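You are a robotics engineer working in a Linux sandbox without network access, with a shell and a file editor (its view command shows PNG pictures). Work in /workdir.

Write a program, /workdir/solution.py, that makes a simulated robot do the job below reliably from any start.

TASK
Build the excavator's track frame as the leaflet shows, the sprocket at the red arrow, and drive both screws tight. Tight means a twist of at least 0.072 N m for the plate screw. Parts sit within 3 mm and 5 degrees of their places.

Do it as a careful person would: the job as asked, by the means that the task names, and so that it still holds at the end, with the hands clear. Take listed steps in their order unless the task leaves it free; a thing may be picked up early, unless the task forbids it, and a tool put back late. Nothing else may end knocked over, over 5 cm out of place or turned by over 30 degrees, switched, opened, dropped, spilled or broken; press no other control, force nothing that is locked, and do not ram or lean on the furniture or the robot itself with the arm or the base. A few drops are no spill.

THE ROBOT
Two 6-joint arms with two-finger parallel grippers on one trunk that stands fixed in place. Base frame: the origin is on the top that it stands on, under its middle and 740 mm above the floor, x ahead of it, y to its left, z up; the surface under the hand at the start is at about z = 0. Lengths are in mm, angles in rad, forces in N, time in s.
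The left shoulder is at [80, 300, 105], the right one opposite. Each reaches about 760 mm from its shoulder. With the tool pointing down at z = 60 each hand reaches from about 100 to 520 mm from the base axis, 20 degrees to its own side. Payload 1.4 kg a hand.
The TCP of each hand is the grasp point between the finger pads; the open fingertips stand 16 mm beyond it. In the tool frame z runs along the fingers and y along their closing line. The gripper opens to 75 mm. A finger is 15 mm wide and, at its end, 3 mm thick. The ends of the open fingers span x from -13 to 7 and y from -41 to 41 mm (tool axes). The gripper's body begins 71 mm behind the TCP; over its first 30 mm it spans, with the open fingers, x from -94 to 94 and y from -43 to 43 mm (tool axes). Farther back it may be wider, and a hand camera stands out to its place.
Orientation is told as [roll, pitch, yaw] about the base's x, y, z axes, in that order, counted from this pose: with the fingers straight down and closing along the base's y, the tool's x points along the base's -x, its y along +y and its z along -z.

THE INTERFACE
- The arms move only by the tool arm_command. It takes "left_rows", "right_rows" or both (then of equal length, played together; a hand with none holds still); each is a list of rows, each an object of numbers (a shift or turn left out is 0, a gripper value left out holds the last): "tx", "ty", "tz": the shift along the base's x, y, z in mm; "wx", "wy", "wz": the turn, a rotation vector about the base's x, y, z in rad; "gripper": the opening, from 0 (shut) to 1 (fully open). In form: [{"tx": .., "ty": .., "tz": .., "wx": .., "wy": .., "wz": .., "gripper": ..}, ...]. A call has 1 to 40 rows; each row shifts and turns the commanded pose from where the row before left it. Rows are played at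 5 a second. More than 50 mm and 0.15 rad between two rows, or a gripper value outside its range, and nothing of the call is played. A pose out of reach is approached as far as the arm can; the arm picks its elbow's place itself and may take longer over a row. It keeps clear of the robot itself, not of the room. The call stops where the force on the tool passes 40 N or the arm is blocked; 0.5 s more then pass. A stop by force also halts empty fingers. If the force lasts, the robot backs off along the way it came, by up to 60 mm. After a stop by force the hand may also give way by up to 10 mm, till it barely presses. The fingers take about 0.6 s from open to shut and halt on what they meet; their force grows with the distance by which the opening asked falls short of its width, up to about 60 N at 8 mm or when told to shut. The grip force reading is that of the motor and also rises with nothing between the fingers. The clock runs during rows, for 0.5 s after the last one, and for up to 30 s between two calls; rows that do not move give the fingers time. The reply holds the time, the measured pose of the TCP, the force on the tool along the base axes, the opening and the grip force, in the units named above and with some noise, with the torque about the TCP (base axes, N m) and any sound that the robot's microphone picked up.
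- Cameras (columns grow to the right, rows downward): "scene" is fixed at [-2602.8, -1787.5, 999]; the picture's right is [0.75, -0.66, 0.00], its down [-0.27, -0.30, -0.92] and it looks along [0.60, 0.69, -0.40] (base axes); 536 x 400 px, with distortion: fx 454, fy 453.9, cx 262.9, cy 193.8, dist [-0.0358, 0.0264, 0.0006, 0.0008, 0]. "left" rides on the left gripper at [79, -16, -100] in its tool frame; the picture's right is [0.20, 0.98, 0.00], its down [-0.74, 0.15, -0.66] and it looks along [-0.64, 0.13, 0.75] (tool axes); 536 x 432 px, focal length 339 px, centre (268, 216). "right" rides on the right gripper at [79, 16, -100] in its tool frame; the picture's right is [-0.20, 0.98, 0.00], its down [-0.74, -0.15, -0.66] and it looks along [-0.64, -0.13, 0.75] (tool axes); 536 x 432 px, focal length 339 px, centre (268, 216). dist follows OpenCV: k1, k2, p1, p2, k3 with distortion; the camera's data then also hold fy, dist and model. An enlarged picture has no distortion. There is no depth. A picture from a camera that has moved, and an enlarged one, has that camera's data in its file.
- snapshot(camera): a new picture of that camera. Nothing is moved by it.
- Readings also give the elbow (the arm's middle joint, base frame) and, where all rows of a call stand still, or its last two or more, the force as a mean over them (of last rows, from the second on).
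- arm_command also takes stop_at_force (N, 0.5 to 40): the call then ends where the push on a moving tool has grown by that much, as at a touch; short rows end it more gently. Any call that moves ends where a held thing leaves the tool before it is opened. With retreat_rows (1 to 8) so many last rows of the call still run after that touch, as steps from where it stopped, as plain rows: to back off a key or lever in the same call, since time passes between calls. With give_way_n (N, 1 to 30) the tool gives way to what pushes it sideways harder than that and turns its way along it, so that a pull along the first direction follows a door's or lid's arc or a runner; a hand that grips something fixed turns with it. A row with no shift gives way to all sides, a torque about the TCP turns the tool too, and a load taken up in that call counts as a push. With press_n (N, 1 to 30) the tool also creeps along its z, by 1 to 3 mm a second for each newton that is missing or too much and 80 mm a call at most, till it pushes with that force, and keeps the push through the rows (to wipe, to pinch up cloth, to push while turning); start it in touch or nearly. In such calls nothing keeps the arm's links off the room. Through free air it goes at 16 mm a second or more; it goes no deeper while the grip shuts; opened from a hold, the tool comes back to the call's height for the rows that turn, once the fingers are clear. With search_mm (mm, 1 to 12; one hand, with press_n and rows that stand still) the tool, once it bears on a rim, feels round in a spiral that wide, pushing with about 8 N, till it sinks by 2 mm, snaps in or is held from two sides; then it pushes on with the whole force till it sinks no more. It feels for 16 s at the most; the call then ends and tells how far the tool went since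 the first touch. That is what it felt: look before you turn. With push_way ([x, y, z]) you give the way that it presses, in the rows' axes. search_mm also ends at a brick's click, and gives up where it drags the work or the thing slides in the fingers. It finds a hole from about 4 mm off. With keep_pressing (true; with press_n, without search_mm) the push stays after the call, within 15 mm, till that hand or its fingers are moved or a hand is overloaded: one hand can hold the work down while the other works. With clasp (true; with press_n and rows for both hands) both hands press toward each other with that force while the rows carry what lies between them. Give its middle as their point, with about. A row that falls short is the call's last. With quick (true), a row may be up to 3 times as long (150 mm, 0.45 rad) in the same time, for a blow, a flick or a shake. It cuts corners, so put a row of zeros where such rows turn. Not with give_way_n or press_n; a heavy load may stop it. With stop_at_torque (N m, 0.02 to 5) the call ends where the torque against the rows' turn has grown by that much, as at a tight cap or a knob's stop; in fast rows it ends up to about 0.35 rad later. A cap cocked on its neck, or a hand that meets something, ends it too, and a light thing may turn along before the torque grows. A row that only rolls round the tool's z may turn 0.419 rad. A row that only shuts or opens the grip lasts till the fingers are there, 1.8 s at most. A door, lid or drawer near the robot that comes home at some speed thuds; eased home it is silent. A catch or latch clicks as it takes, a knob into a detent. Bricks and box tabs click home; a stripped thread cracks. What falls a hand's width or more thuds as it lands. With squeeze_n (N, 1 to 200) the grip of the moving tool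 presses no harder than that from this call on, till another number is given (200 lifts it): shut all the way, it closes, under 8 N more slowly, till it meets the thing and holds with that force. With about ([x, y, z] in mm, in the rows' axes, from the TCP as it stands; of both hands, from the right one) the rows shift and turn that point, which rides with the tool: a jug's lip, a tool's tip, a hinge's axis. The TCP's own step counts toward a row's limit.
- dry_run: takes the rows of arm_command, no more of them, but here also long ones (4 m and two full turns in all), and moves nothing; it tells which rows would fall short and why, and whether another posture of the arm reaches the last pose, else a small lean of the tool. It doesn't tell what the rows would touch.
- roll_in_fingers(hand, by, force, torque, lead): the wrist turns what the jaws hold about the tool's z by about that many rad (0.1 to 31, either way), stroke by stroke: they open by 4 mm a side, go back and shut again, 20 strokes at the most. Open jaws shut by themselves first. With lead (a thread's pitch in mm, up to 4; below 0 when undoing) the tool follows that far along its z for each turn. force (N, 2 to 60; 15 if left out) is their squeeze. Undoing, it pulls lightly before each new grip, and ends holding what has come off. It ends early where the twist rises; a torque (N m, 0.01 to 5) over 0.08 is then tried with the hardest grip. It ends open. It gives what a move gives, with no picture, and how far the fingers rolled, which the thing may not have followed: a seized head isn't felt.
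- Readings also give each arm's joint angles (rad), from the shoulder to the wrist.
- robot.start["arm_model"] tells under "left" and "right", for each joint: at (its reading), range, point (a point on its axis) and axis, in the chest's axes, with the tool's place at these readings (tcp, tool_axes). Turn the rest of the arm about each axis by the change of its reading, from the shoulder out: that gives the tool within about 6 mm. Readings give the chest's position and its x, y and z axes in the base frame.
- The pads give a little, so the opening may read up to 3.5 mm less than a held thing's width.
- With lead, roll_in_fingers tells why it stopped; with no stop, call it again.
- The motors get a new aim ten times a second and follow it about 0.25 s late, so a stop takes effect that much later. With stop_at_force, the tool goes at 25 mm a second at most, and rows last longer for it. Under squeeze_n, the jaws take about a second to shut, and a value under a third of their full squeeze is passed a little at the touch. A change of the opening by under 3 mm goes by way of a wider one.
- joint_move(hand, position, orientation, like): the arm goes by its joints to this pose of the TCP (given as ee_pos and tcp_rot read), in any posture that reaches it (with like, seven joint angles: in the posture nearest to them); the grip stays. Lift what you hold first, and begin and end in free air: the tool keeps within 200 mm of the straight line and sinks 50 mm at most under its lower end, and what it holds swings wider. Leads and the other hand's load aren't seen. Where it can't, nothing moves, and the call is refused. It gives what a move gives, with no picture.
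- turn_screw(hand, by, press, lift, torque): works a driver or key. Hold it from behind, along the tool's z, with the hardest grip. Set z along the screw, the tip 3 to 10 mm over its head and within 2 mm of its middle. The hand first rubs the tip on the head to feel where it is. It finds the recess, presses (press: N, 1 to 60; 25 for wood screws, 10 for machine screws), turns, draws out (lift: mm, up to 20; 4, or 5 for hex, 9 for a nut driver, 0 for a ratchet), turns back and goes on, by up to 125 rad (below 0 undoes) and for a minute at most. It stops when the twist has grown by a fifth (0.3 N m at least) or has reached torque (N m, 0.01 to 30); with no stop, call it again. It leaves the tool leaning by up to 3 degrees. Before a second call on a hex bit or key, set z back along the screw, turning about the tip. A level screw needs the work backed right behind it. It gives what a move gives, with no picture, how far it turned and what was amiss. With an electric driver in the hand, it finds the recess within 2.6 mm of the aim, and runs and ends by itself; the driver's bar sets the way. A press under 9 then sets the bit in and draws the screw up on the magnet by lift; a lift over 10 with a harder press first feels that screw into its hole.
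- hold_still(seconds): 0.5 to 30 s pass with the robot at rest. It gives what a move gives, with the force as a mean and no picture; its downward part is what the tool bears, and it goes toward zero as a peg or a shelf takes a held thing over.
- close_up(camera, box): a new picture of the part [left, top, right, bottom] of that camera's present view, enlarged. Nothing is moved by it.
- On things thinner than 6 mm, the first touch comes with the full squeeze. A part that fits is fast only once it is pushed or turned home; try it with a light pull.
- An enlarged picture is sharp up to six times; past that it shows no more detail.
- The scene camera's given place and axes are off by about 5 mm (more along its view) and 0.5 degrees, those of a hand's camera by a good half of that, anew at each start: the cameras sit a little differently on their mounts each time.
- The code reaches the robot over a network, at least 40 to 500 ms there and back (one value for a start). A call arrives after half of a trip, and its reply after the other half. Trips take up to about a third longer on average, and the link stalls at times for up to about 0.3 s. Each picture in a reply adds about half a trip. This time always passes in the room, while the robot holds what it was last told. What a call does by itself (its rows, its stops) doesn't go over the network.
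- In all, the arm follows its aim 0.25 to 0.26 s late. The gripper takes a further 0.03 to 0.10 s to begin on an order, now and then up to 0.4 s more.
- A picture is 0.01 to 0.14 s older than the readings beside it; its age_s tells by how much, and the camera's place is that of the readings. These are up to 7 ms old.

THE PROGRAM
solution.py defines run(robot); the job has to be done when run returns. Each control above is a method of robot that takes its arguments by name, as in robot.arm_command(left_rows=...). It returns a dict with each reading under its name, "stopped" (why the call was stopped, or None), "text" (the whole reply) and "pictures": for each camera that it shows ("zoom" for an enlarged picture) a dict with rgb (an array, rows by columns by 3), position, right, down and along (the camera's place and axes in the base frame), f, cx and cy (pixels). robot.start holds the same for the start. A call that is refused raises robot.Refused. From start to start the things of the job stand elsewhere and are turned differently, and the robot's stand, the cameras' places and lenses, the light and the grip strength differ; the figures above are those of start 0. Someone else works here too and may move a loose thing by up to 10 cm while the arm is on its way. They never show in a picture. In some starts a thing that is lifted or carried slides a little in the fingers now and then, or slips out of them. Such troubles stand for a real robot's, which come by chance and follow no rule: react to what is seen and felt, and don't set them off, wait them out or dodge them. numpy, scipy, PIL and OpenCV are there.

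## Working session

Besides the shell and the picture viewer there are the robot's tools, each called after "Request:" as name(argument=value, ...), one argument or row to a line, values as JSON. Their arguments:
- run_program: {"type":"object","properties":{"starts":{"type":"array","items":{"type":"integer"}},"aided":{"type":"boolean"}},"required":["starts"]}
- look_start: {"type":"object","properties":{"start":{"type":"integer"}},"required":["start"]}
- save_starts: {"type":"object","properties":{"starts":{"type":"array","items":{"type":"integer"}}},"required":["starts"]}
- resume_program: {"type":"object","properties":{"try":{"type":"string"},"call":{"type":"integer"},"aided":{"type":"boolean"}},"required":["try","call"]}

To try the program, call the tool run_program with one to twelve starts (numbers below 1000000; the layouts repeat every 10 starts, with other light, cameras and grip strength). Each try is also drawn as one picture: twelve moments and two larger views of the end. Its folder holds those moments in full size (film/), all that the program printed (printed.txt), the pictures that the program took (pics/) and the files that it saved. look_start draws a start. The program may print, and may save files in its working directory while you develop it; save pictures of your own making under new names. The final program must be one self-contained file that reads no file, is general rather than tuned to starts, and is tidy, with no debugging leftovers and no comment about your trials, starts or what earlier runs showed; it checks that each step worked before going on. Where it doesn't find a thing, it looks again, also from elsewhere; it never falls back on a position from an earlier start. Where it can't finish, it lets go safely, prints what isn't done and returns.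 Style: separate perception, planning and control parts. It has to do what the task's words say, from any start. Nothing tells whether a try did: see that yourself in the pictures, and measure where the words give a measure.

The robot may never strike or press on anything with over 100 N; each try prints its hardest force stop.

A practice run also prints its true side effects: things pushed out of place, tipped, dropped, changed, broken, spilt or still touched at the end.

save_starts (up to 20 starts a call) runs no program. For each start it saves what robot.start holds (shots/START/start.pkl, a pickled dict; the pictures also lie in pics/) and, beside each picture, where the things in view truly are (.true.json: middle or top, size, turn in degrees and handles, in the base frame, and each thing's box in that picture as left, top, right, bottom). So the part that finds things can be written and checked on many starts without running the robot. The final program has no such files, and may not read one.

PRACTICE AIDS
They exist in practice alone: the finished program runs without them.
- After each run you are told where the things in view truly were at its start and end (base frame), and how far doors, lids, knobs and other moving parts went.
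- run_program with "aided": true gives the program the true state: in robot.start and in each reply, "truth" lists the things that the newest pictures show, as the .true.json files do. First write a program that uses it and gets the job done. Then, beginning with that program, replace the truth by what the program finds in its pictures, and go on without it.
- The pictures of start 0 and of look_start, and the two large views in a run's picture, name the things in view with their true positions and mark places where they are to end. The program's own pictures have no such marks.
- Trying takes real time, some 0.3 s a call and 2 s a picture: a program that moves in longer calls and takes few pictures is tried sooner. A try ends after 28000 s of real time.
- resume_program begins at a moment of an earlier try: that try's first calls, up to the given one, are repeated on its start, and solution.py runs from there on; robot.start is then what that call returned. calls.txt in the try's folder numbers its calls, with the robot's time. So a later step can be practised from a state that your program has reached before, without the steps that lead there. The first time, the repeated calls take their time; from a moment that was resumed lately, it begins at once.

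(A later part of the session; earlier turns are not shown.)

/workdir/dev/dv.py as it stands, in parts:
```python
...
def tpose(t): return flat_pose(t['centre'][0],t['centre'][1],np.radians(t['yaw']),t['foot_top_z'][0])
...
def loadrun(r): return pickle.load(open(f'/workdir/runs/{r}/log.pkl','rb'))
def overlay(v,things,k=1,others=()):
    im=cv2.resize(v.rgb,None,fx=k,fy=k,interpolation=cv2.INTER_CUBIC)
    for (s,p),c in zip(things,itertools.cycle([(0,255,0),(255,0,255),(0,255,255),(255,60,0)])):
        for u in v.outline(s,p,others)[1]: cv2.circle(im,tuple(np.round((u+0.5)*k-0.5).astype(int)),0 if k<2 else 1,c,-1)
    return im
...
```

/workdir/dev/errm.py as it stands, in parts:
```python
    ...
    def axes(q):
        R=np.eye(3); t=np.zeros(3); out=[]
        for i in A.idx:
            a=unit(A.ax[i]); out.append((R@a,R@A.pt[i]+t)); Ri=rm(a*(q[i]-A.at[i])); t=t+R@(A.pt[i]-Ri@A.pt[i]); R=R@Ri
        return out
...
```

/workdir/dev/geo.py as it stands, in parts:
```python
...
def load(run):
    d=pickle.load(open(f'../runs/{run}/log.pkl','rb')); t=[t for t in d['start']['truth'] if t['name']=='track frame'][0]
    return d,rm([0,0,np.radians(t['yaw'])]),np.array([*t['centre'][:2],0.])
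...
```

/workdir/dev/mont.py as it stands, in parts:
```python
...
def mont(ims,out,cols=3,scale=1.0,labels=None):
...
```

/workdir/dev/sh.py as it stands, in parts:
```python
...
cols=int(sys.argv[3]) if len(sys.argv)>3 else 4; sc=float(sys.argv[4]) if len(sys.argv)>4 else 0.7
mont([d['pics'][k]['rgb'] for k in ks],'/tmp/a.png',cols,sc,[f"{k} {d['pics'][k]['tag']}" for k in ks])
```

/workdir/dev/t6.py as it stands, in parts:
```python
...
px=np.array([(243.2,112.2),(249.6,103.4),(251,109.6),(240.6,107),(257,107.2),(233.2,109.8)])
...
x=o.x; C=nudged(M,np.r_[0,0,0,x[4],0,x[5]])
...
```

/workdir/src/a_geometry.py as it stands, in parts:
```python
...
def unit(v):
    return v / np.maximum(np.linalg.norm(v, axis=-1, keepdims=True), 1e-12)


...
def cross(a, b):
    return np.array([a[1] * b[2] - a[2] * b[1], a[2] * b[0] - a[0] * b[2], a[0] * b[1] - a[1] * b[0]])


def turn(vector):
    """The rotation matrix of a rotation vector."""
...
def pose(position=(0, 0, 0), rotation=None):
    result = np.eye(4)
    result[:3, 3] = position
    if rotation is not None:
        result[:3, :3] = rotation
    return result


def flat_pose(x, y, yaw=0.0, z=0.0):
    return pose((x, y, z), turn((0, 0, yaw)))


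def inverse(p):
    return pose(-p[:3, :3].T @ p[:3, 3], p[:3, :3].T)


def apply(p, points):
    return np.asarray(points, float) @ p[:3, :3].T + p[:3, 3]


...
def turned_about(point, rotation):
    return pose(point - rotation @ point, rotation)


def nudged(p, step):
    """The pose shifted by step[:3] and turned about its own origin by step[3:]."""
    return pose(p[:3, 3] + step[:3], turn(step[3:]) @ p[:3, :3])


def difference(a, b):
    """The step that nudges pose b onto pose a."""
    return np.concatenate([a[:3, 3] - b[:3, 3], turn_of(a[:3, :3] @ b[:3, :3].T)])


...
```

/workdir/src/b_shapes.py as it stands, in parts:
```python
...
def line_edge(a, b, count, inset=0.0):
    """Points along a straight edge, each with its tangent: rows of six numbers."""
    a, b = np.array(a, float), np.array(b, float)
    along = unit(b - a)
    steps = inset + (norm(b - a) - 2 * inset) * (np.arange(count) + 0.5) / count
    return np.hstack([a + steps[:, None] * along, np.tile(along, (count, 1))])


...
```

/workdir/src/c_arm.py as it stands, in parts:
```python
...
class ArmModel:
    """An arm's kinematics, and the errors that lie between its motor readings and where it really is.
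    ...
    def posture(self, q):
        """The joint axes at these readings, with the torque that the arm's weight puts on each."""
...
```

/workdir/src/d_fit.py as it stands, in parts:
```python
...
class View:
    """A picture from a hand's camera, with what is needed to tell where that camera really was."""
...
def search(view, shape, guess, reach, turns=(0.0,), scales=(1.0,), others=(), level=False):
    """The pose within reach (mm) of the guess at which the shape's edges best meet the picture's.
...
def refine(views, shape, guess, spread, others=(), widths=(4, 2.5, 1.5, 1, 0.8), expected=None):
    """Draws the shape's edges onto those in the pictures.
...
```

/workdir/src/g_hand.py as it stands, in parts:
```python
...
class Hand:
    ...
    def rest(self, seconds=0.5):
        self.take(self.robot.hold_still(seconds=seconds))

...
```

```bash
cd /workdir/dev; cat errm.py; python -c "
import pickle
d=pickle.load(open('../runs/007_start20/log.pkl','rb')); print(type(d), d.keys() if hasattr(d,'keys') else len(d))
for k,v in (d.items() if hasattr(d,'keys') else enumerate(d[:2])):
    print(k,type(v), (len(v), v[0].keys() if hasattr(v[0],'keys') else [type(a) for a in v[0]]) if isinstance(v,list) else list(v)[:30] if hasattr(v,'keys') else '')
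p=pickle.load(open('poses3.pkl','rb')); print(type(p), list(p)[:5])
"; cat geo3.py | head -40
```

```text
from geo import *
P=pickle.load(open('poses3.pkl','rb'))
np.set_printoptions(linewidth=200,suppress=True,precision=2)
for run,obs in P.items():
    d,FR,Ft=load(run); A=Arm(None,'right',d['start']); obs=[o for o in obs if o['good']>0.7]
    def axes(q):
        R=np.eye(3); t=np.zeros(3); out=[]
        for i in A.idx:
            a=unit(A.ax[i]); out.append((R@a,R@A.pt[i]+t)); Ri=rm(a*(q[i]-A.at[i])); t=t+R@(A.pt[i]-Ri@A.pt[i]); R=R@Ri
        return out
    for o in obs:
        ax=axes(o['q']); o['J']=np.array([np.r_[np.cross(a,o['C']-p),a] for a,p in ax]).T
        pts=[(ax[1][1]+ax[2][1])/2,(ax[2][1]+ax[3][1])/2,ax[4][1],o['p']-o['Rt'][:,2]*110-o['Rt'][:,0]*30]; ms=[1.4,1.0,0.8,0.9]; last=[1,2,4,5]
        o['tau']=np.array([sum(m*np.cross(c-p,[0,0,-9.81e-3])@a for c,m,l in zip(pts,ms,last) if l>=j) for j,(a,p) in enumerate(ax)])
        o['ax']=ax
    for j,o in enumerate(obs): o['dir']=np.sign(o['q']-obs[j-1]['q'])[A.idx]
    def res(x,terms):
        r=[]; raw=[]
        for o in obs:
            if o['tag']=='step' and o is not [a for a in obs if a['tag']=='step'][0]: continue
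            dq=x[9:15].copy(); k=15; q=o['q'][A.idx]
            for t in terms:
                f={'tau':o['tau'],'sgn':np.tanh(o['tau']*10),'dir':o['dir'],'q':q-q0,'sin':np.sin(q),'cos':np.cos(q),'s2':np.sin(2*q),'c2':np.cos(2*q)}[t]; dq+=x[k:k+6]*f; k+=6
            e=np.eye(3); tt=np.zeros(3)
            for (a,p),dd in zip(o['ax'],dq):
                Ri=rm(a*dd); tt=tt+e@(p-Ri@p); e=e@Ri
            C=e@(o['C']+o['Rt']@x[3:6])+tt; CR=e@o['Rt']@rm(x[6:9])@o['Rt'].T@o['CR']
            R,t=CR.T@rm([0,0,x[2]])@FR,CR.T@(Ft+[x[0],x[1],0]-C)
            ee=np.r_[t-o['t'],rv(R@o['R'].T)]; raw.append(ee)
            r.append(ee/np.array([.5,.5,.5,.004,.004,.004]))
        res.raw=np.array(raw)
        return np.r_[np.ravel(r),x[:2]/0.4,x[2]/0.005,x[3:6]/3,x[6:9]/0.01,x[9:]/0.05]
    q0=np.mean([o['q'][A.idx] for o in obs],0)
    for terms in ((),('tau',),('tau','sgn'),('tau','dir'),('tau','q'),('tau','sin','cos'),('tau','sin','cos','sgn','dir','s2','c2')):
        r=least_squares(res,np.zeros(15+6*len(terms)),args=(terms,),loss='soft_l1',max_nfev=12,x_scale='jac'); res(r.x,terms)
        print(run,terms,len(res.raw),'rms mm',res.raw[:,:3].std(0),'deg',np.degrees(res.raw[:,3:].std(0)),'mount',r.x[3:6],np.degrees(r.x[6:9]))
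        print('    ',np.degrees(r.x[9:]).reshape(-1,6).round(2).tolist())
<class 'dict'> dict_keys(['start', 'pics'])
start <class 'dict'> ['stopped', 'text', 'time', 'left_ee_pos', 'left_tcp_rot', 'left_contact_force', 'left_torque', 'left_opening', 'left_grasp_force', 'left_joint angles', 'left_elbow', 'right_ee_pos', 'right_tcp_rot', 'right_contact_force', 'right_torque', 'right_opening', 'right_grasp_force', 'right_joint angles', 'right_elbow', 'chest position', 'chest axes', 'truth', 'pictures', 'arm_model']
pics <class 'list'> (69, dict_keys(['position', 'right', 'down', 'along', 'f', 'cx', 'cy', 'age_s', 'rgb', 'q', 'p', 'R', 'hand', 'truth', 'box', 'tag', 'opening', 'target', 'force']))
<class 'dict'> ['007_start20', '007_start7']
from geo2 import *
g=dict(G); g.update(r0=111,r1=83.5,rw=10,ry=-2,rh=2.25,xa1=88,xa2=88,xb1=80,xb2=80,ea1=13,ea2=13,eb1=9,eb2=9)
for k,v in dict(A1=(-122,-2,34,3.95),A2=(122,-2,34,3.95),T1=(-69,-21,31,2.8),T2=(-23,-21,31,2.8),T3=(23,-21,31,2.8),T4=(69,-21,31,2.8),C1=(-70,21,31,2.8),C2=(70,21,31,2.8),P1=(-30,10,27.4,4.85),P2=(36,10,27.4,4.85)).items(): g.update({k+'x':v[0],k+'y':v[1],k+'h':v[2],k+'r':v[3]})
if __name__=='__main__':
    out={}
    for run in ('007_start20','007_start7'):
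        d,FR,Ft=load(run); out[run]=[]
        for k,p in enumerate(d['pics']):
            v=View(p); fingermask(v); R,t=v.R.T@FR,v.R.T@(Ft-v.C)
            R,t=coarse(v,frame_model(g),R,t,int(0.16*v.f),np.radians(np.arange(-6,7,1.5)),(0.92,0.96,1,1.04,1.08))
            R,t,info=refine(v,frame_model(g),R,t)
            R,t=coarse(v,frame_model(g),R,t,10,np.radians([-1,0,1]),(0.98,1,1.02))
            R,t,info=refine(v,frame_model(g),R,t,(3,2,1.2,0.8,0.8))
            out[run].append(dict(R=R,t=t,H=info['H'],good=info['good'],**{a:p[a] for a in('q','p','tag')},Rt=p['R'],C=v.C,CR=v.R))
            print(round(info['good'],2),end=' ')
    pickle.dump(out,open('poses3.pkl','wb'))
```

```bash
cd /workdir/dev; cat > conv7.py <<'E'
from dv import *
P=pickle.load(open('poses3.pkl','rb')); out={}
for run in P:
    d=loadrun(run); arm=ArmModel(d['start'],'right'); S=[]
    for p,o in zip(d['pics'],P[run]):
        if o['good']<0.7 or p['tag']=='step': continue
        v=View(p,arm,np.array(p['q'])[JOINTS],p['opening']); g=v.camera@pose(o['t'],o['R'])
        f=refine([v],FRAME,g,[20]*3+[.1]*3,(),(1.5,1,0.8,0.8))
        S.append(dict(q=np.array(p['q'])[JOINTS],read=v.read_tool,cam=v.camera,pose=f.pose,info=f.information,share=f.share,f=v.f,op=p['opening']))
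    F=tpose([t for t in d['start']['truth'] if t['name']=='track frame'][0]) if any(t['name']=='track frame' for t in d['start']['truth']) else tpose([t for t in d['pics'][0]['truth'] if t['name']=='track frame'][0])
    out[run]=dict(S=S,F=F,start={k:v for k,v in d['start'].items()}); print(len(S),np.mean([s['share'] for s in S]),{s['f'] for s in S},{round(s['op']) for s in S})
pickle.dump(out,open('s7.pkl','wb'))
E
python conv7.py; cat > errm2.py <<'E'
from dv import *
D=pickle.load(open('s7.pkl','rb'))
for run,d in D.items():
    arm=ArmModel(d['start'],'right'); S=d['S']; F=d['F']
    for j,s in enumerate(S):
        s['post']=arm.posture(s['q']); s['seen']=inverse(s['cam'])@s['pose']; s['dir']=np.sign(s['q']-S[j-1]['q'])
        lever=np.eye(6); lever[:3,3:]=np.cross(s['pose'][:3,3]-apply(s['read'],(0,0,-130)),np.eye(3)).T
        s['W']=np.linalg.inv(np.linalg.cholesky(lever@np.diag(np.square([.25]*3+[.002]*3))@lever.T+np.linalg.inv(s['info'])))
        R=[np.eye(3)]
        for i in range(6): R.append(R[-1]@turn(arm.axes[i]*(s['q'][i]-arm.rest[i])))
        s['R']=R
    q0=np.mean([s['q'] for s in S],0)
    def res(x,terms):
        r=[];raw=[]
        for s in S:
            pts,axs,tau=s['post']; dq=x[9:15].copy(); k=15; M=np.eye(4); sc=1; base=np.eye(4); sh=np.zeros((6,3)); tw=np.zeros((6,3))
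            for t in terms:
                if t=='scale': sc=1+x[k]*.2
                elif t=='base': base=pose((0,0,x[k]*50),turn((x[k+1]*.3,x[k+2]*.3,0)))
                elif t=='len': 
                    for i in range(1,6): sh[i]=s['R'][i]@(arm.points[i]-arm.points[i-1])*x[k+i]*.3
                elif t=='twist':
                    for i in range(1,6): tw[i]=s['R'][i]@np.cross(arm.axes[i],unit(arm.points[i]-arm.points[i-1]+[.3,.2,.1]))*x[k+i]*.3
                else: dq+=x[k:k+6]*{'tau':tau,'sgn':np.tanh(tau*10),'dir':s['dir'],'q':s['q']-q0,'sin':np.sin(s['q']),'cos':np.cos(s['q'])}[t]
                k+=6
            M=base
            for p,a,e,h,w in zip(pts,axs,dq,sh,tw): M=M@pose(h)@turned_about(p,turn(a*e+w))
            seen=s['seen'].copy(); seen[:3,3]*=sc
            e=difference(M@s['read']@nudged(arm.mount,x[3:9])@seen,nudged(F,np.r_[x[:2],0,0,0,x[2]])); raw.append(e); r.append(s['W']@e)
        res.raw=np.array(raw); res.w=np.array(r)
        return np.r_[np.ravel(r),x[:2]/0.4,x[2]/0.005,x[3:6]/3,x[6:9]/0.008,x[9:]/0.05]
    for terms in ((),('tau',),('tau','scale'),('tau','base'),('tau','len'),('tau','twist'),('tau','dir'),('tau','sgn'),('tau','q'),('tau','sin','cos')):
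        r=least_squares(res,np.zeros(15+6*len(terms)),args=(terms,),loss='soft_l1',max_nfev=10,x_scale='jac'); res(r.x,terms)
        print(run,terms,'cost %.0f'%r.cost,'mm',res.raw[:,:3].std(0),'deg',np.degrees(res.raw[:,3:].std(0)),'mount',r.x[3:6],np.degrees(r.x[6:9]))
        print('    ',np.degrees(r.x[9 if len(terms)<2 else 21:]).reshape(-1,6).round(2).tolist())
E
python errm2.py
```

```text
44 0.9376634824789537 {339.4} {0}
44 0.9421938020842717 {339.4} {0}
007_start20 () cost 274 mm [0.83 0.94 0.93] deg [0.47 0.35 0.25] mount [ 2.91  1.34 -0.94] [ 0.58 -0.12 -0.84]
     [[0.12, -0.12, 0.18, -1.86, 1.36, 3.45]]
007_start20 ('tau',) cost 216 mm [0.64 0.86 0.82] deg [0.47 0.33 0.28] mount [ 1.61  3.49 -4.61] [ 0.6  -0.14  0.17]
     [[0.05, -0.88, 1.31, -2.78, 1.43, 2.46], [-0.0, 0.09, 0.01, 0.21, -1.49, -2.99]]
007_start20 ('tau', 'scale') cost 215 mm [0.64 0.84 0.82] deg [0.47 0.33 0.28] mount [ 1.13  3.58 -3.92] [ 0.6  -0.12  0.26]
     [[-1.15, 0.0, 0.0, 0.0, 0.0, 0.0]]
007_start20 ('tau', 'base') cost 85 mm [0.48 0.48 0.55] deg [0.41 0.21 0.22] mount [ 1.67  3.25 -2.46] [0.42 0.04 0.85]
     [[-2.16, 0.11, -5.77, 0.0, 0.0, 0.0]]
007_start20 ('tau', 'len') cost 219 mm [0.66 0.87 0.76] deg [0.47 0.33 0.27] mount [ 1.44  4.42 -4.9 ] [ 0.62 -0.14  0.55]
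     [[-0.0, -5.99, -0.15, -0.75, -0.63, 3.05]]
007_start20 ('tau', 'twist') cost 187 mm [0.53 0.7  0.97] deg [0.45 0.28 0.25] mount [ 1.5   3.52 -5.67] [ 0.53 -0.17  0.4 ]
     [[0.0, -1.56, -0.17, 0.71, 7.37, 1.27]]
007_start20 ('tau', 'dir') cost 225 mm [0.77 0.87 0.81] deg [0.47 0.35 0.25] mount [ 1.38  5.16 -1.  ] [ 0.68 -0.14  0.75]
     [[-0.11, 0.05, 0.02, -0.05, -0.11, 0.06]]
007_start20 ('tau', 'sgn') cost 236 mm [0.76 0.98 0.85] deg [0.46 0.33 0.26] mount [ 1.2   4.94 -1.2 ] [ 0.65 -0.12  0.75]
     [[-0.0, -0.26, 0.18, 0.05, -0.13, -0.27]]
007_start20 ('tau', 'q') cost 201 mm [0.78 0.76 0.86] deg [0.45 0.32 0.22] mount [ 1.59  2.83 -4.  ] [ 0.59 -0.16 -0.13]
     [[-0.28, 0.47, 0.2, -0.3, -0.18, -0.05]]
007_start20 ('tau', 'sin', 'cos') cost 205 mm [0.84 0.73 0.89] deg [0.47 0.35 0.24] mount [ 1.11  3.71 -4.04] [ 0.64 -0.13  0.23]
     [[-0.11, 0.51, 0.62, -1.21, 0.08, -0.07], [0.28, -0.43, -0.66, -0.25, 0.37, -0.03]]
007_start7 () cost 192 mm [1.03 0.7  0.52] deg [0.26 0.3  0.14] mount [ 1.69 -0.5  -1.67] [-0.31 -0.46  0.  ]
     [[2.07, -0.05, 0.41, 0.21, 3.67, 0.79]]
007_start7 ('tau',) cost 126 mm [0.49 0.75 0.43] deg [0.24 0.27 0.13] mount [ 1.16 -0.69 -1.69] [-0.34 -0.41 -0.1 ]
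     [[1.92, -0.36, 0.64, -0.1, 3.69, 0.95], [0.0, 0.02, -0.01, 0.51, -0.64, -2.71]]
007_start7 ('tau', 'scale') cost 126 mm [0.5  0.75 0.44] deg [0.23 0.27 0.13] mount [ 1.43 -0.63 -1.95] [-0.34 -0.42 -0.09]
     [[0.77, 0.0, 0.0, 0.0, 0.0, 0.0]]
007_start7 ('tau', 'base') cost 83 mm [0.42 0.5  0.38] deg [0.16 0.2  0.13] mount [ 1.13 -0.7  -0.94] [-0.32 -0.31 -0.05]
     [[-1.67, 0.72, -3.5, 0.0, 0.0, 0.0]]
007_start7 ('tau', 'len') cost 118 mm [0.46 0.66 0.42] deg [0.24 0.25 0.14] mount [ 1.03 -0.45 -3.11] [-0.33 -0.42  0.01]
     [[0.0, -11.24, 0.76, 0.35, 3.48, 1.88]]
007_start7 ('tau', 'twist') cost 120 mm [0.53 0.68 0.43] deg [0.24 0.24 0.13] mount [ 0.97 -0.58 -2.69] [-0.33 -0.42 -0.02]
     [[-0.0, -0.67, -0.36, -0.06, 1.91, 0.12]]
007_start7 ('tau', 'dir') cost 136 mm [0.53 0.74 0.4 ] deg [0.22 0.29 0.19] mount [ 0.93  0.65 -1.37] [-0.34 -0.45  0.49]
     [[-0.05, -0.01, 0.02, 0.02, -0.06, -0.63]]
007_start7 ('tau', 'sgn') cost 121 mm [0.47 0.72 0.41] deg [0.23 0.25 0.13] mount [ 1.24 -0.29 -1.84] [-0.31 -0.44  0.02]
     [[-0.0, 0.56, 0.32, 0.12, 0.07, -0.22]]
007_start7 ('tau', 'q') cost 116 mm [0.44 0.67 0.42] deg [0.23 0.26 0.15] mount [ 0.96 -0.22 -2.64] [-0.36 -0.37  0.14]
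     [[-0.18, 0.52, 0.24, 0.68, 0.14, -0.04]]
007_start7 ('tau', 'sin', 'cos') cost 135 mm [0.59 0.66 0.48] deg [0.27 0.26 0.15] mount [ 1.4   0.5  -1.59] [-0.24 -0.42  0.3 ]
     [[0.48, 0.44, 0.12, 0.21, 1.17, -0.09], [0.61, 0.09, -0.41, -0.59, -0.32, -0.21]]
```

```bash
cd /workdir/dev; sed -i "s/base=pose((0,0,x\[k\]\*50),turn((x\[k+1\]\*.3,x\[k+2\]\*.3,0)))/base=pose((0,0,x[k]*20))@turned_about(arm.points[0],turn((x[k+1]*.5,x[k+2]*.5,0)))/; s/for terms in ((),.*/for terms in (('base',),('base','tau'),('base','tau','scale'),('base','tau','len'),('base','tau','twist'),('base','tau','dir'),('base','tau','sgn'),('base','tau','q'),('base','tau','sin','cos')):/; s/r.x\[9 if len(terms)<2 else 21:\]/r.x[9 if len(terms)<3 else 27:]/; s/max_nfev=10/max_nfev=14/; s/loss='soft_l1',//" errm2.py; python errm2.py; python -c "
from dv import *
d=loadrun('008_start20'); m=d['start']['arm_model']['right']; print(m['point'],m['axis'],m['range'])"
```

```text
007_start20 ('base',) cost 211 mm [0.6  0.48 0.68] deg [0.42 0.23 0.23] mount [ 2.2   1.58 -4.52] [ 0.46 -0.1   0.07]
     [[0.98, 0.97, 1.03, -2.74, 1.09, 3.22], [-2.4, -0.13, -2.98, 0.0, 0.0, 0.0]]
007_start20 ('base', 'tau') cost 148 mm [0.54 0.48 0.6 ] deg [0.42 0.21 0.22] mount [ 1.8   1.57 -4.2 ] [0.41 0.02 0.08]
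     [[1.04, 0.27, 1.38, -2.93, 1.15, 3.21], [0.45, 0.08, -3.29, 0.0, -0.0, -0.0], [0.0, 0.11, 0.01, 0.44, 0.87, -0.29]]
007_start20 ('base', 'tau', 'scale') cost 133 mm [0.53 0.43 0.64] deg [0.42 0.22 0.21] mount [ 0.72  1.37 -2.87] [0.41 0.05 0.08]
     [[-2.7, 0.0, 0.0, 0.0, 0.0, 0.0]]
007_start20 ('base', 'tau', 'len') cost 141 mm [0.54 0.51 0.55] deg [0.41 0.21 0.22] mount [ 1.72  1.6  -5.26] [0.43 0.   0.08]
     [[-0.0, -2.6, -0.07, -1.17, 1.7, 2.26]]
007_start20 ('base', 'tau', 'twist') cost 141 mm [0.57 0.49 0.56] deg [0.41 0.21 0.21] mount [ 1.68  1.58 -4.92] [ 0.41 -0.    0.08]
     [[0.0, 0.46, -0.08, 0.25, 5.21, 0.69]]
007_start20 ('base', 'tau', 'dir') cost 136 mm [0.53 0.47 0.58] deg [0.41 0.21 0.2 ] mount [ 1.81  1.59 -4.2 ] [ 0.42 -0.03  0.08]
     [[-0.04, -0.01, -0.01, 0.02, -0.06, -0.03]]
007_start20 ('base', 'tau', 'sgn') cost 128 mm [0.42 0.44 0.6 ] deg [0.42 0.21 0.22] mount [ 1.89  1.45 -4.54] [0.4  0.03 0.06]
     [[-0.0, 0.16, 0.82, 0.14, 0.14, 0.04]]
007_start20 ('base', 'tau', 'q') cost 141 mm [0.52 0.46 0.6 ] deg [0.42 0.21 0.2 ] mount [ 1.88  1.59 -3.75] [0.42 0.01 0.09]
     [[0.1, 0.57, 0.06, 0.32, -0.21, -0.07]]
007_start20 ('base', 'tau', 'sin', 'cos') cost 129 mm [0.48 0.47 0.59] deg [0.4  0.21 0.2 ] mount [ 1.89  1.61 -3.17] [0.43 0.   0.07]
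     [[-0.03, -0.99, 0.48, 2.29, -0.15, -0.07], [-0.26, 0.38, -0.28, 0.67, 0.36, -0.04]]
007_start7 ('base',) cost 225 mm [0.81 0.53 0.49] deg [0.22 0.22 0.15] mount [ 0.97 -0.26 -3.34] [-0.27 -0.38  0.1 ]
     [[1.72, 0.59, -0.01, 0.61, 3.67, 0.75], [-14.36, 0.54, -1.73, 0.0, 0.0, 0.0]]
007_start7 ('base', 'tau') cost 132 mm [0.49 0.52 0.41] deg [0.15 0.23 0.13] mount [ 1.11 -0.41  0.23] [-0.32 -0.28  0.1 ]
     [[1.77, 0.69, -0.54, 0.18, 3.63, 0.83], [-1.82, 0.5, -2.29, -0.0, 0.0, -0.0], [0.0, 0.02, 0.12, 0.52, 1.12, -1.04]]
007_start7 ('base', 'tau', 'scale') cost 131 mm [0.49 0.52 0.42] deg [0.15 0.23 0.13] mount [ 1.41 -0.36 -0.23] [-0.33 -0.29  0.1 ]
     [[0.85, 0.0, 0.0, 0.0, 0.0, 0.0]]
007_start7 ('base', 'tau', 'len') cost 109 mm [0.5  0.52 0.43] deg [0.16 0.19 0.13] mount [ 1.45 -0.34  2.46] [-0.31 -0.28  0.08]
     [[-0.0, 0.32, 2.26, 1.5, 4.92, -4.48]]
007_start7 ('base', 'tau', 'twist') cost 120 mm [0.51 0.57 0.38] deg [0.17 0.2  0.14] mount [ 1.27 -0.26  0.71] [-0.29 -0.3   0.08]
     [[-0.0, -0.5, -0.6, -0.43, -5.91, -0.03]]
007_start7 ('base', 'tau', 'dir') cost 124 mm [0.45 0.52 0.4 ] deg [0.15 0.23 0.13] mount [ 1.09 -0.34  0.4 ] [-0.32 -0.31  0.1 ]
     [[-0.03, -0.01, 0.01, -0.01, -0.06, -0.04]]
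007_start7 ('base', 'tau', 'sgn') cost 112 mm [0.47 0.49 0.38] deg [0.15 0.21 0.13] mount [ 1.18 -0.41  0.16] [-0.29 -0.31  0.08]
     [[0.0, 2.49, -0.04, 0.1, 0.04, -0.03]]
007_start7 ('base', 'tau', 'q') cost 118 mm [0.43 0.5  0.45] deg [0.15 0.22 0.13] mount [ 1.07 -0.3   1.91] [-0.3  -0.33  0.08]
     [[-0.02, 2.17, 0.2, 0.02, -0.52, -0.01]]
007_start7 ('base', 'tau', 'sin', 'cos') cost 103 mm [0.38 0.46 0.44] deg [0.14 0.21 0.13] mount [ 1.12 -0.38  1.33] [-0.3  -0.33  0.08]
     [[0.07, 0.88, -1.15, 2.52, -0.41, -0.01], [0.16, 1.49, 0.33, 0.89, 0.45, -0.04]]
[[60.0, -300.0, -40.9], [80.0, -299.9, 0.0], [80.0, -299.9, 0.0], [190.8, -299.4, 239.7], [441.6, -298.3, 266.5], [481.1, -298.2, 192.5], [441.6, -298.2, 157.2]] [[0.0, 0.0, 1.0], [-0.0043, 1.0, 0.0], [0.0, 0.0, 0.0], [-0.0043, 1.0, 0.0], [-0.0043, 1.0, 0.0], [-1.0, -0.0043, -0.0006], [0.0006, 0.0056, -1.0]] [[-2.58309, 3.01942], [-1.53589, 2.05949], [0.0, 0.0], [0.03491, 3.05433], [-1.53589, 1.53589], [0.03491, 3.10669], [-2.05949, 2.05949]]
```

```bash
cd /workdir/dev; cat >> t6.py <<'E'
print()
for k in (1,2,3,5):
    p=d['pics'][k]; s=(-1,1)[k%2]; g=p['rgb'].astype(float).mean(2)
    m=(g<(85 if k!=1 else 70)).astype(np.uint8); n,lab=cv2.connectedComponents(m); mm=lab==lab[300,int(px[k][0])+(-20 if s<0 else 60)]
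    out=[]; top=np.nonzero(mm.any(1))[0].min() if k!=5 else 98
    for row in [top+1,top+4,top+10,top+20]+list(range(top+40,431,40)):
        xs=np.nonzero(mm[row])[0]; u=xs.min()-.5 if s<0 else xs.max()+.5
        ray=C[:3,:3]@np.r_[(np.array([u,row])-p['centre'])/p['f'],1]; t=(x[0]-C[0,3])/ray[0]
        P=C[:3,3]+t*ray-x[:3]; out.append((s*P[1]-p['opening']/2,P[2]))
    print(k,np.array(out).T)
E
python t6.py | tail -9
```

```text
1 [[  2.4    2.74   3.08   3.31   3.77   4.64   5.46   6.24   6.98   7.82   9.25   8.35]
 [  0.62   0.13  -0.73  -2.03  -4.58  -9.46 -14.05 -18.39 -22.49 -26.41 -30.29 -33.42]]
2 [[  2.09   2.56   2.99   3.19   3.57   4.33   5.04   5.73   6.39   7.02   7.75   8.98]
 [  0.89   0.66   0.06  -1.08  -3.31  -7.62 -11.73 -15.68 -19.45 -23.07 -26.51 -29.71]]
3 [[  2.33   2.81   3.17   3.42   3.85   4.72   5.55   6.33   7.02   7.78   9.17  10.74]
 [  0.64   0.12  -0.74  -2.03  -4.53  -9.34 -13.88 -18.18 -22.23 -26.11 -29.95 -33.65]]
5 [[  2.33   2.8    3.18   3.48   3.94   4.76   5.59   6.38   7.06   7.78   9.12  10.71]
 [  0.6    0.09  -0.76  -2.05  -4.53  -9.28 -13.79 -18.06 -22.09 -25.94 -29.75 -33.43]]
```

```bash
cd /workdir/dev; cat > t6.py <<'E'
from dv import *; from mont import mont
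class Tips:
    solids=[]
    def edges(self,eye):
        lines=[((4,0,15.8),(-6.5,0,16),5),((-7,0,15.3),(-16,0,6),8),((4,0,15.6),(4,1,15.6),1),((4,1.3,16.2),(4,2.3,16.2),2),((4,3.1,14.8),(4,7.5,-9),16)]
        return np.vstack([line_edge(*((np.array(p)+(0,37.5,0))*(1,s,1) for p in (a,b)),n) for s in (-1,1) for a,b,n in lines])
out=[];ims=[]
import glob
for f in sorted(glob.glob('../shots/*/start.pkl'))+['008_start20','007_start7']:
    st=pickle.load(open(f,'rb')) if 'shots' in f else loadrun(f)['start']
    for side in ('left','right'):
        arm=ArmModel(st,side); v=View(st['pictures'][side],arm,np.array(st[side+'_joint angles'])[JOINTS],75); v.gripper=[]
        g,sc=search(v,Tips(),v.tool,10,np.radians([-1,0,1]),np.arange(0.92,1.081,0.02))
        fit=refine([v],Tips(),g,[10]*3+[0.006]*3,(),(2,1.2,0.8,0.8))
        tip=apply(inverse(v.tool)@fit.pose,(4,0,16))-(4,0,16); out.append(tip*(1,1 if side=='right' else -1,1)); print(f[-14:],side,tip,round(fit.share,2),round(sc,2),v.opening)
        ims.append(overlay(v,[(Tips(),fit.pose)],2)[240:480,200:900])
out=np.array(out); print(out.mean(0),out.std(0),np.median(out,0))
mont(ims[:8],'/tmp/a.png',2)
E
python t6.py
```

```text
ts/0/start.pkl left [ 3.16 -0.24  1.13] 1.0 0.86 75
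ts/0/start.pkl right [ 0.97 -1.95 -1.31] 0.95 0.86 75
ts/1/start.pkl left [-0.07  0.44 -1.49] 1.0 0.81 75
ts/1/start.pkl right [-0.02 -0.67  1.01] 1.0 0.86 75
ts/2/start.pkl left [ 0.79  1.1  -2.31] 1.0 0.91 75
ts/2/start.pkl right [ 0.53 -2.55  0.36] 0.95 0.87 75
ts/3/start.pkl left [-0.72  1.7  -2.66] 0.97 0.87 75
ts/3/start.pkl right [0.26 1.03 0.9 ] 0.98 0.87 75
ts/4/start.pkl left [0.47 2.32 1.96] 1.0 0.88 75
ts/4/start.pkl right [-0.37  0.19  1.72] 1.0 0.84 75
ts/5/start.pkl left [-0.17 -0.7   4.73] 1.0 0.85 75
ts/5/start.pkl right [ 3.32 -0.39 -3.42] 1.0 0.85 75
ts/6/start.pkl left [-0.78 -0.2   3.12] 1.0 0.9 75
ts/6/start.pkl right [ 2.97  1.14 -3.87] 1.0 0.87 75
ts/7/start.pkl left [-3.37  4.6   5.9 ] 1.0 0.87 75
ts/7/start.pkl right [ 1.67 -0.3   0.89] 1.0 0.86 75
ts/8/start.pkl left [-1.   -3.17 -1.05] 1.0 0.79 75
ts/8/start.pkl right [ 3.3   2.85 -1.5 ] 1.0 0.84 75
ts/9/start.pkl left [ 6.88  0.67 -1.78] 0.95 0.73 75
ts/9/start.pkl right [ 5.33 -2.31  2.67] 0.98 0.88 75
008_start20 left [ 6.41  2.78 -3.99] 1.0 0.84 75
008_start20 right [-0.82 -0.74  0.83] 0.98 0.85 75
007_start7 left [-3.37  4.6   5.9 ] 1.0 0.87 75
007_start7 right [ 1.67 -0.3   0.89] 1.0 0.86 75
[ 1.13 -0.75  0.36] [2.59 1.88 2.76] [ 0.5  -0.55  0.86]
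```

View /tmp/a.png

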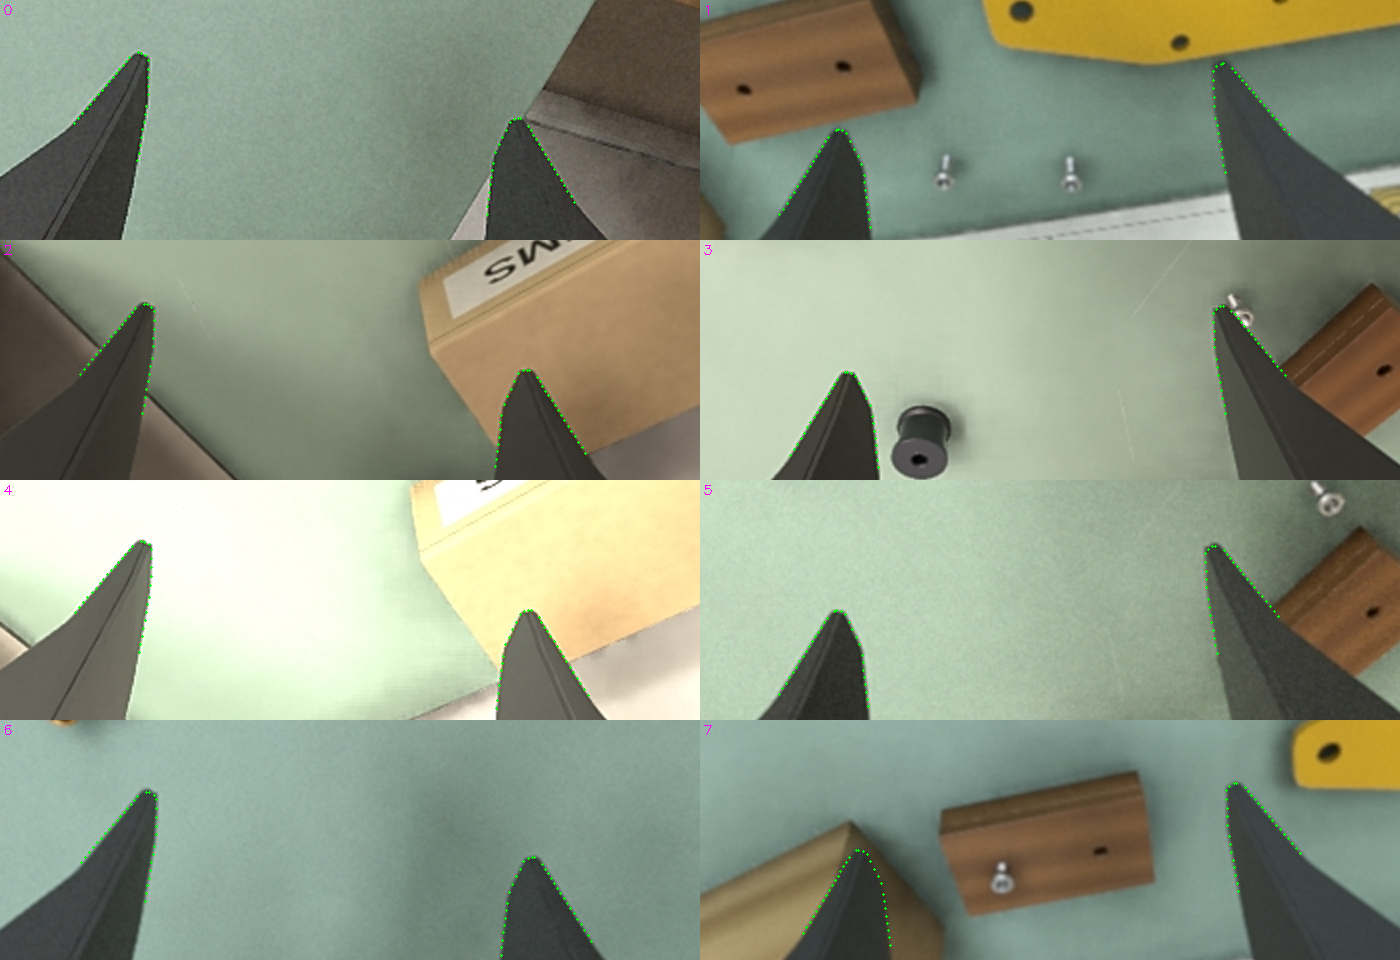

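```bash
cd /workdir/dev; cat > t6.py <<'E'
from dv import *; from mont import mont
L=pickle.load(open('layouts.pkl','rb')); ims=[]
col={'track frame':(120,120,140),'side plate':(230,180,0),'track frame leaflet':(255,255,255),'tool block':(200,150,90),'screw block':(140,80,40),'electric cross screwdriver':(40,80,255),'cross screwdriver':(255,0,0),'plate screw':(255,0,255),'axle bush':(255,140,0),'track roller':(0,0,0),'carrier roller':(0,255,255),'idler wheel':(255,220,0),'drive sprocket':(40,40,40)}
for k in range(10):
    im=np.full((400,500,3),(70,110,80),np.uint8); P=lambda p:tuple(int(a) for a in ((330-(p[1]+0)*0.4)-90,310-p[0]*0.4))
    for t in L[k]:
        if 'size' not in t or t['name']=='plate rest': continue
        T=flat_pose(*t['centre'][:2],np.radians(t['yaw'])); s=np.array(t['size'])/2
        pts=np.array([P(p) for p in apply(T,[(a*s[0],b*s[1],0) for a,b in ((-1,-1),(1,-1),(1,1),(-1,1))])])
        cv2.fillPoly(im,[pts],col.get(t['name'],(180,160,120))) if 'leaflet' not in t['name'] and t['name']!='tool block' else cv2.polylines(im,[pts],True,col[t['name']])
        if t['name'] in('track frame','side plate'): cv2.circle(im,P(apply(T,(-110,0,0))),3,(255,0,0),-1)
    for b in ((60,-300),(60,300)):
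        cv2.circle(im,P(b),16,(0,0,0),1); cv2.circle(im,P(b),int(460*.4),(100,150,110),1)
    cv2.circle(im,P((0,0)),20,(0,0,0),1); ims.append(im)
mont(ims,'/tmp/a.png',4,0.85)
E
python t6.py
```

```text
(no output)
```

View /tmp/a.png

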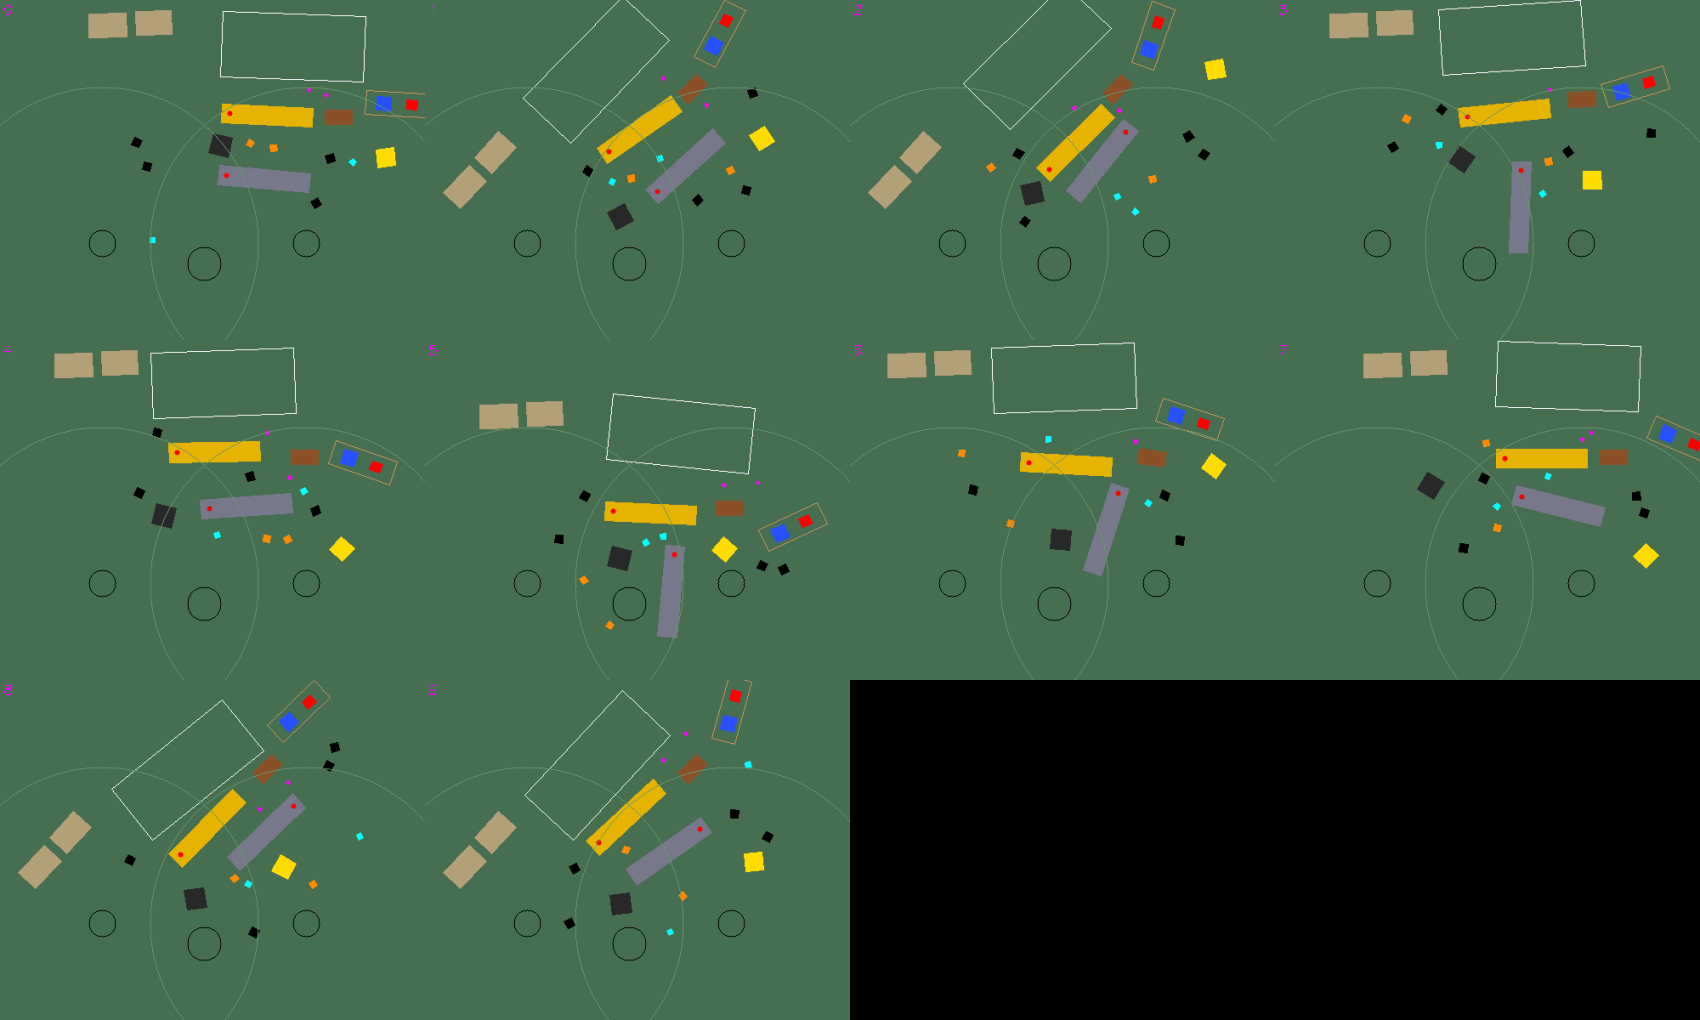

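```bash
cd /workdir/dev; cat > t6.py <<'E'
from dv import *; from mont import mont
ims=[]
for k in (1,2,4,5,6,8):
    d=loadrun(f'005_start{k}'); P=d['pics']
    if k==1: print([(p.get('hand'),p.get('tag'),round(p['f'])) for p in P])
    R=[p for p in P if p['hand']=='right']; Lf=[p for p in P if p['hand']=='left']
    ims+=[Lf[-1]['rgb'],R[-1]['rgb'],R[-2]['rgb'],R[-3]['rgb']]
mont(ims,'/tmp/a.png',4,0.62)
E
python t6.py
```

```text
[('left', '', 339), ('left', '', 339), ('left', '', 339), ('left', '', 339), ('right', '', 339), ('right', '', 339), ('right', '', 339), ('right', '', 339), ('right', '', 339), ('right', '', 339)]
```

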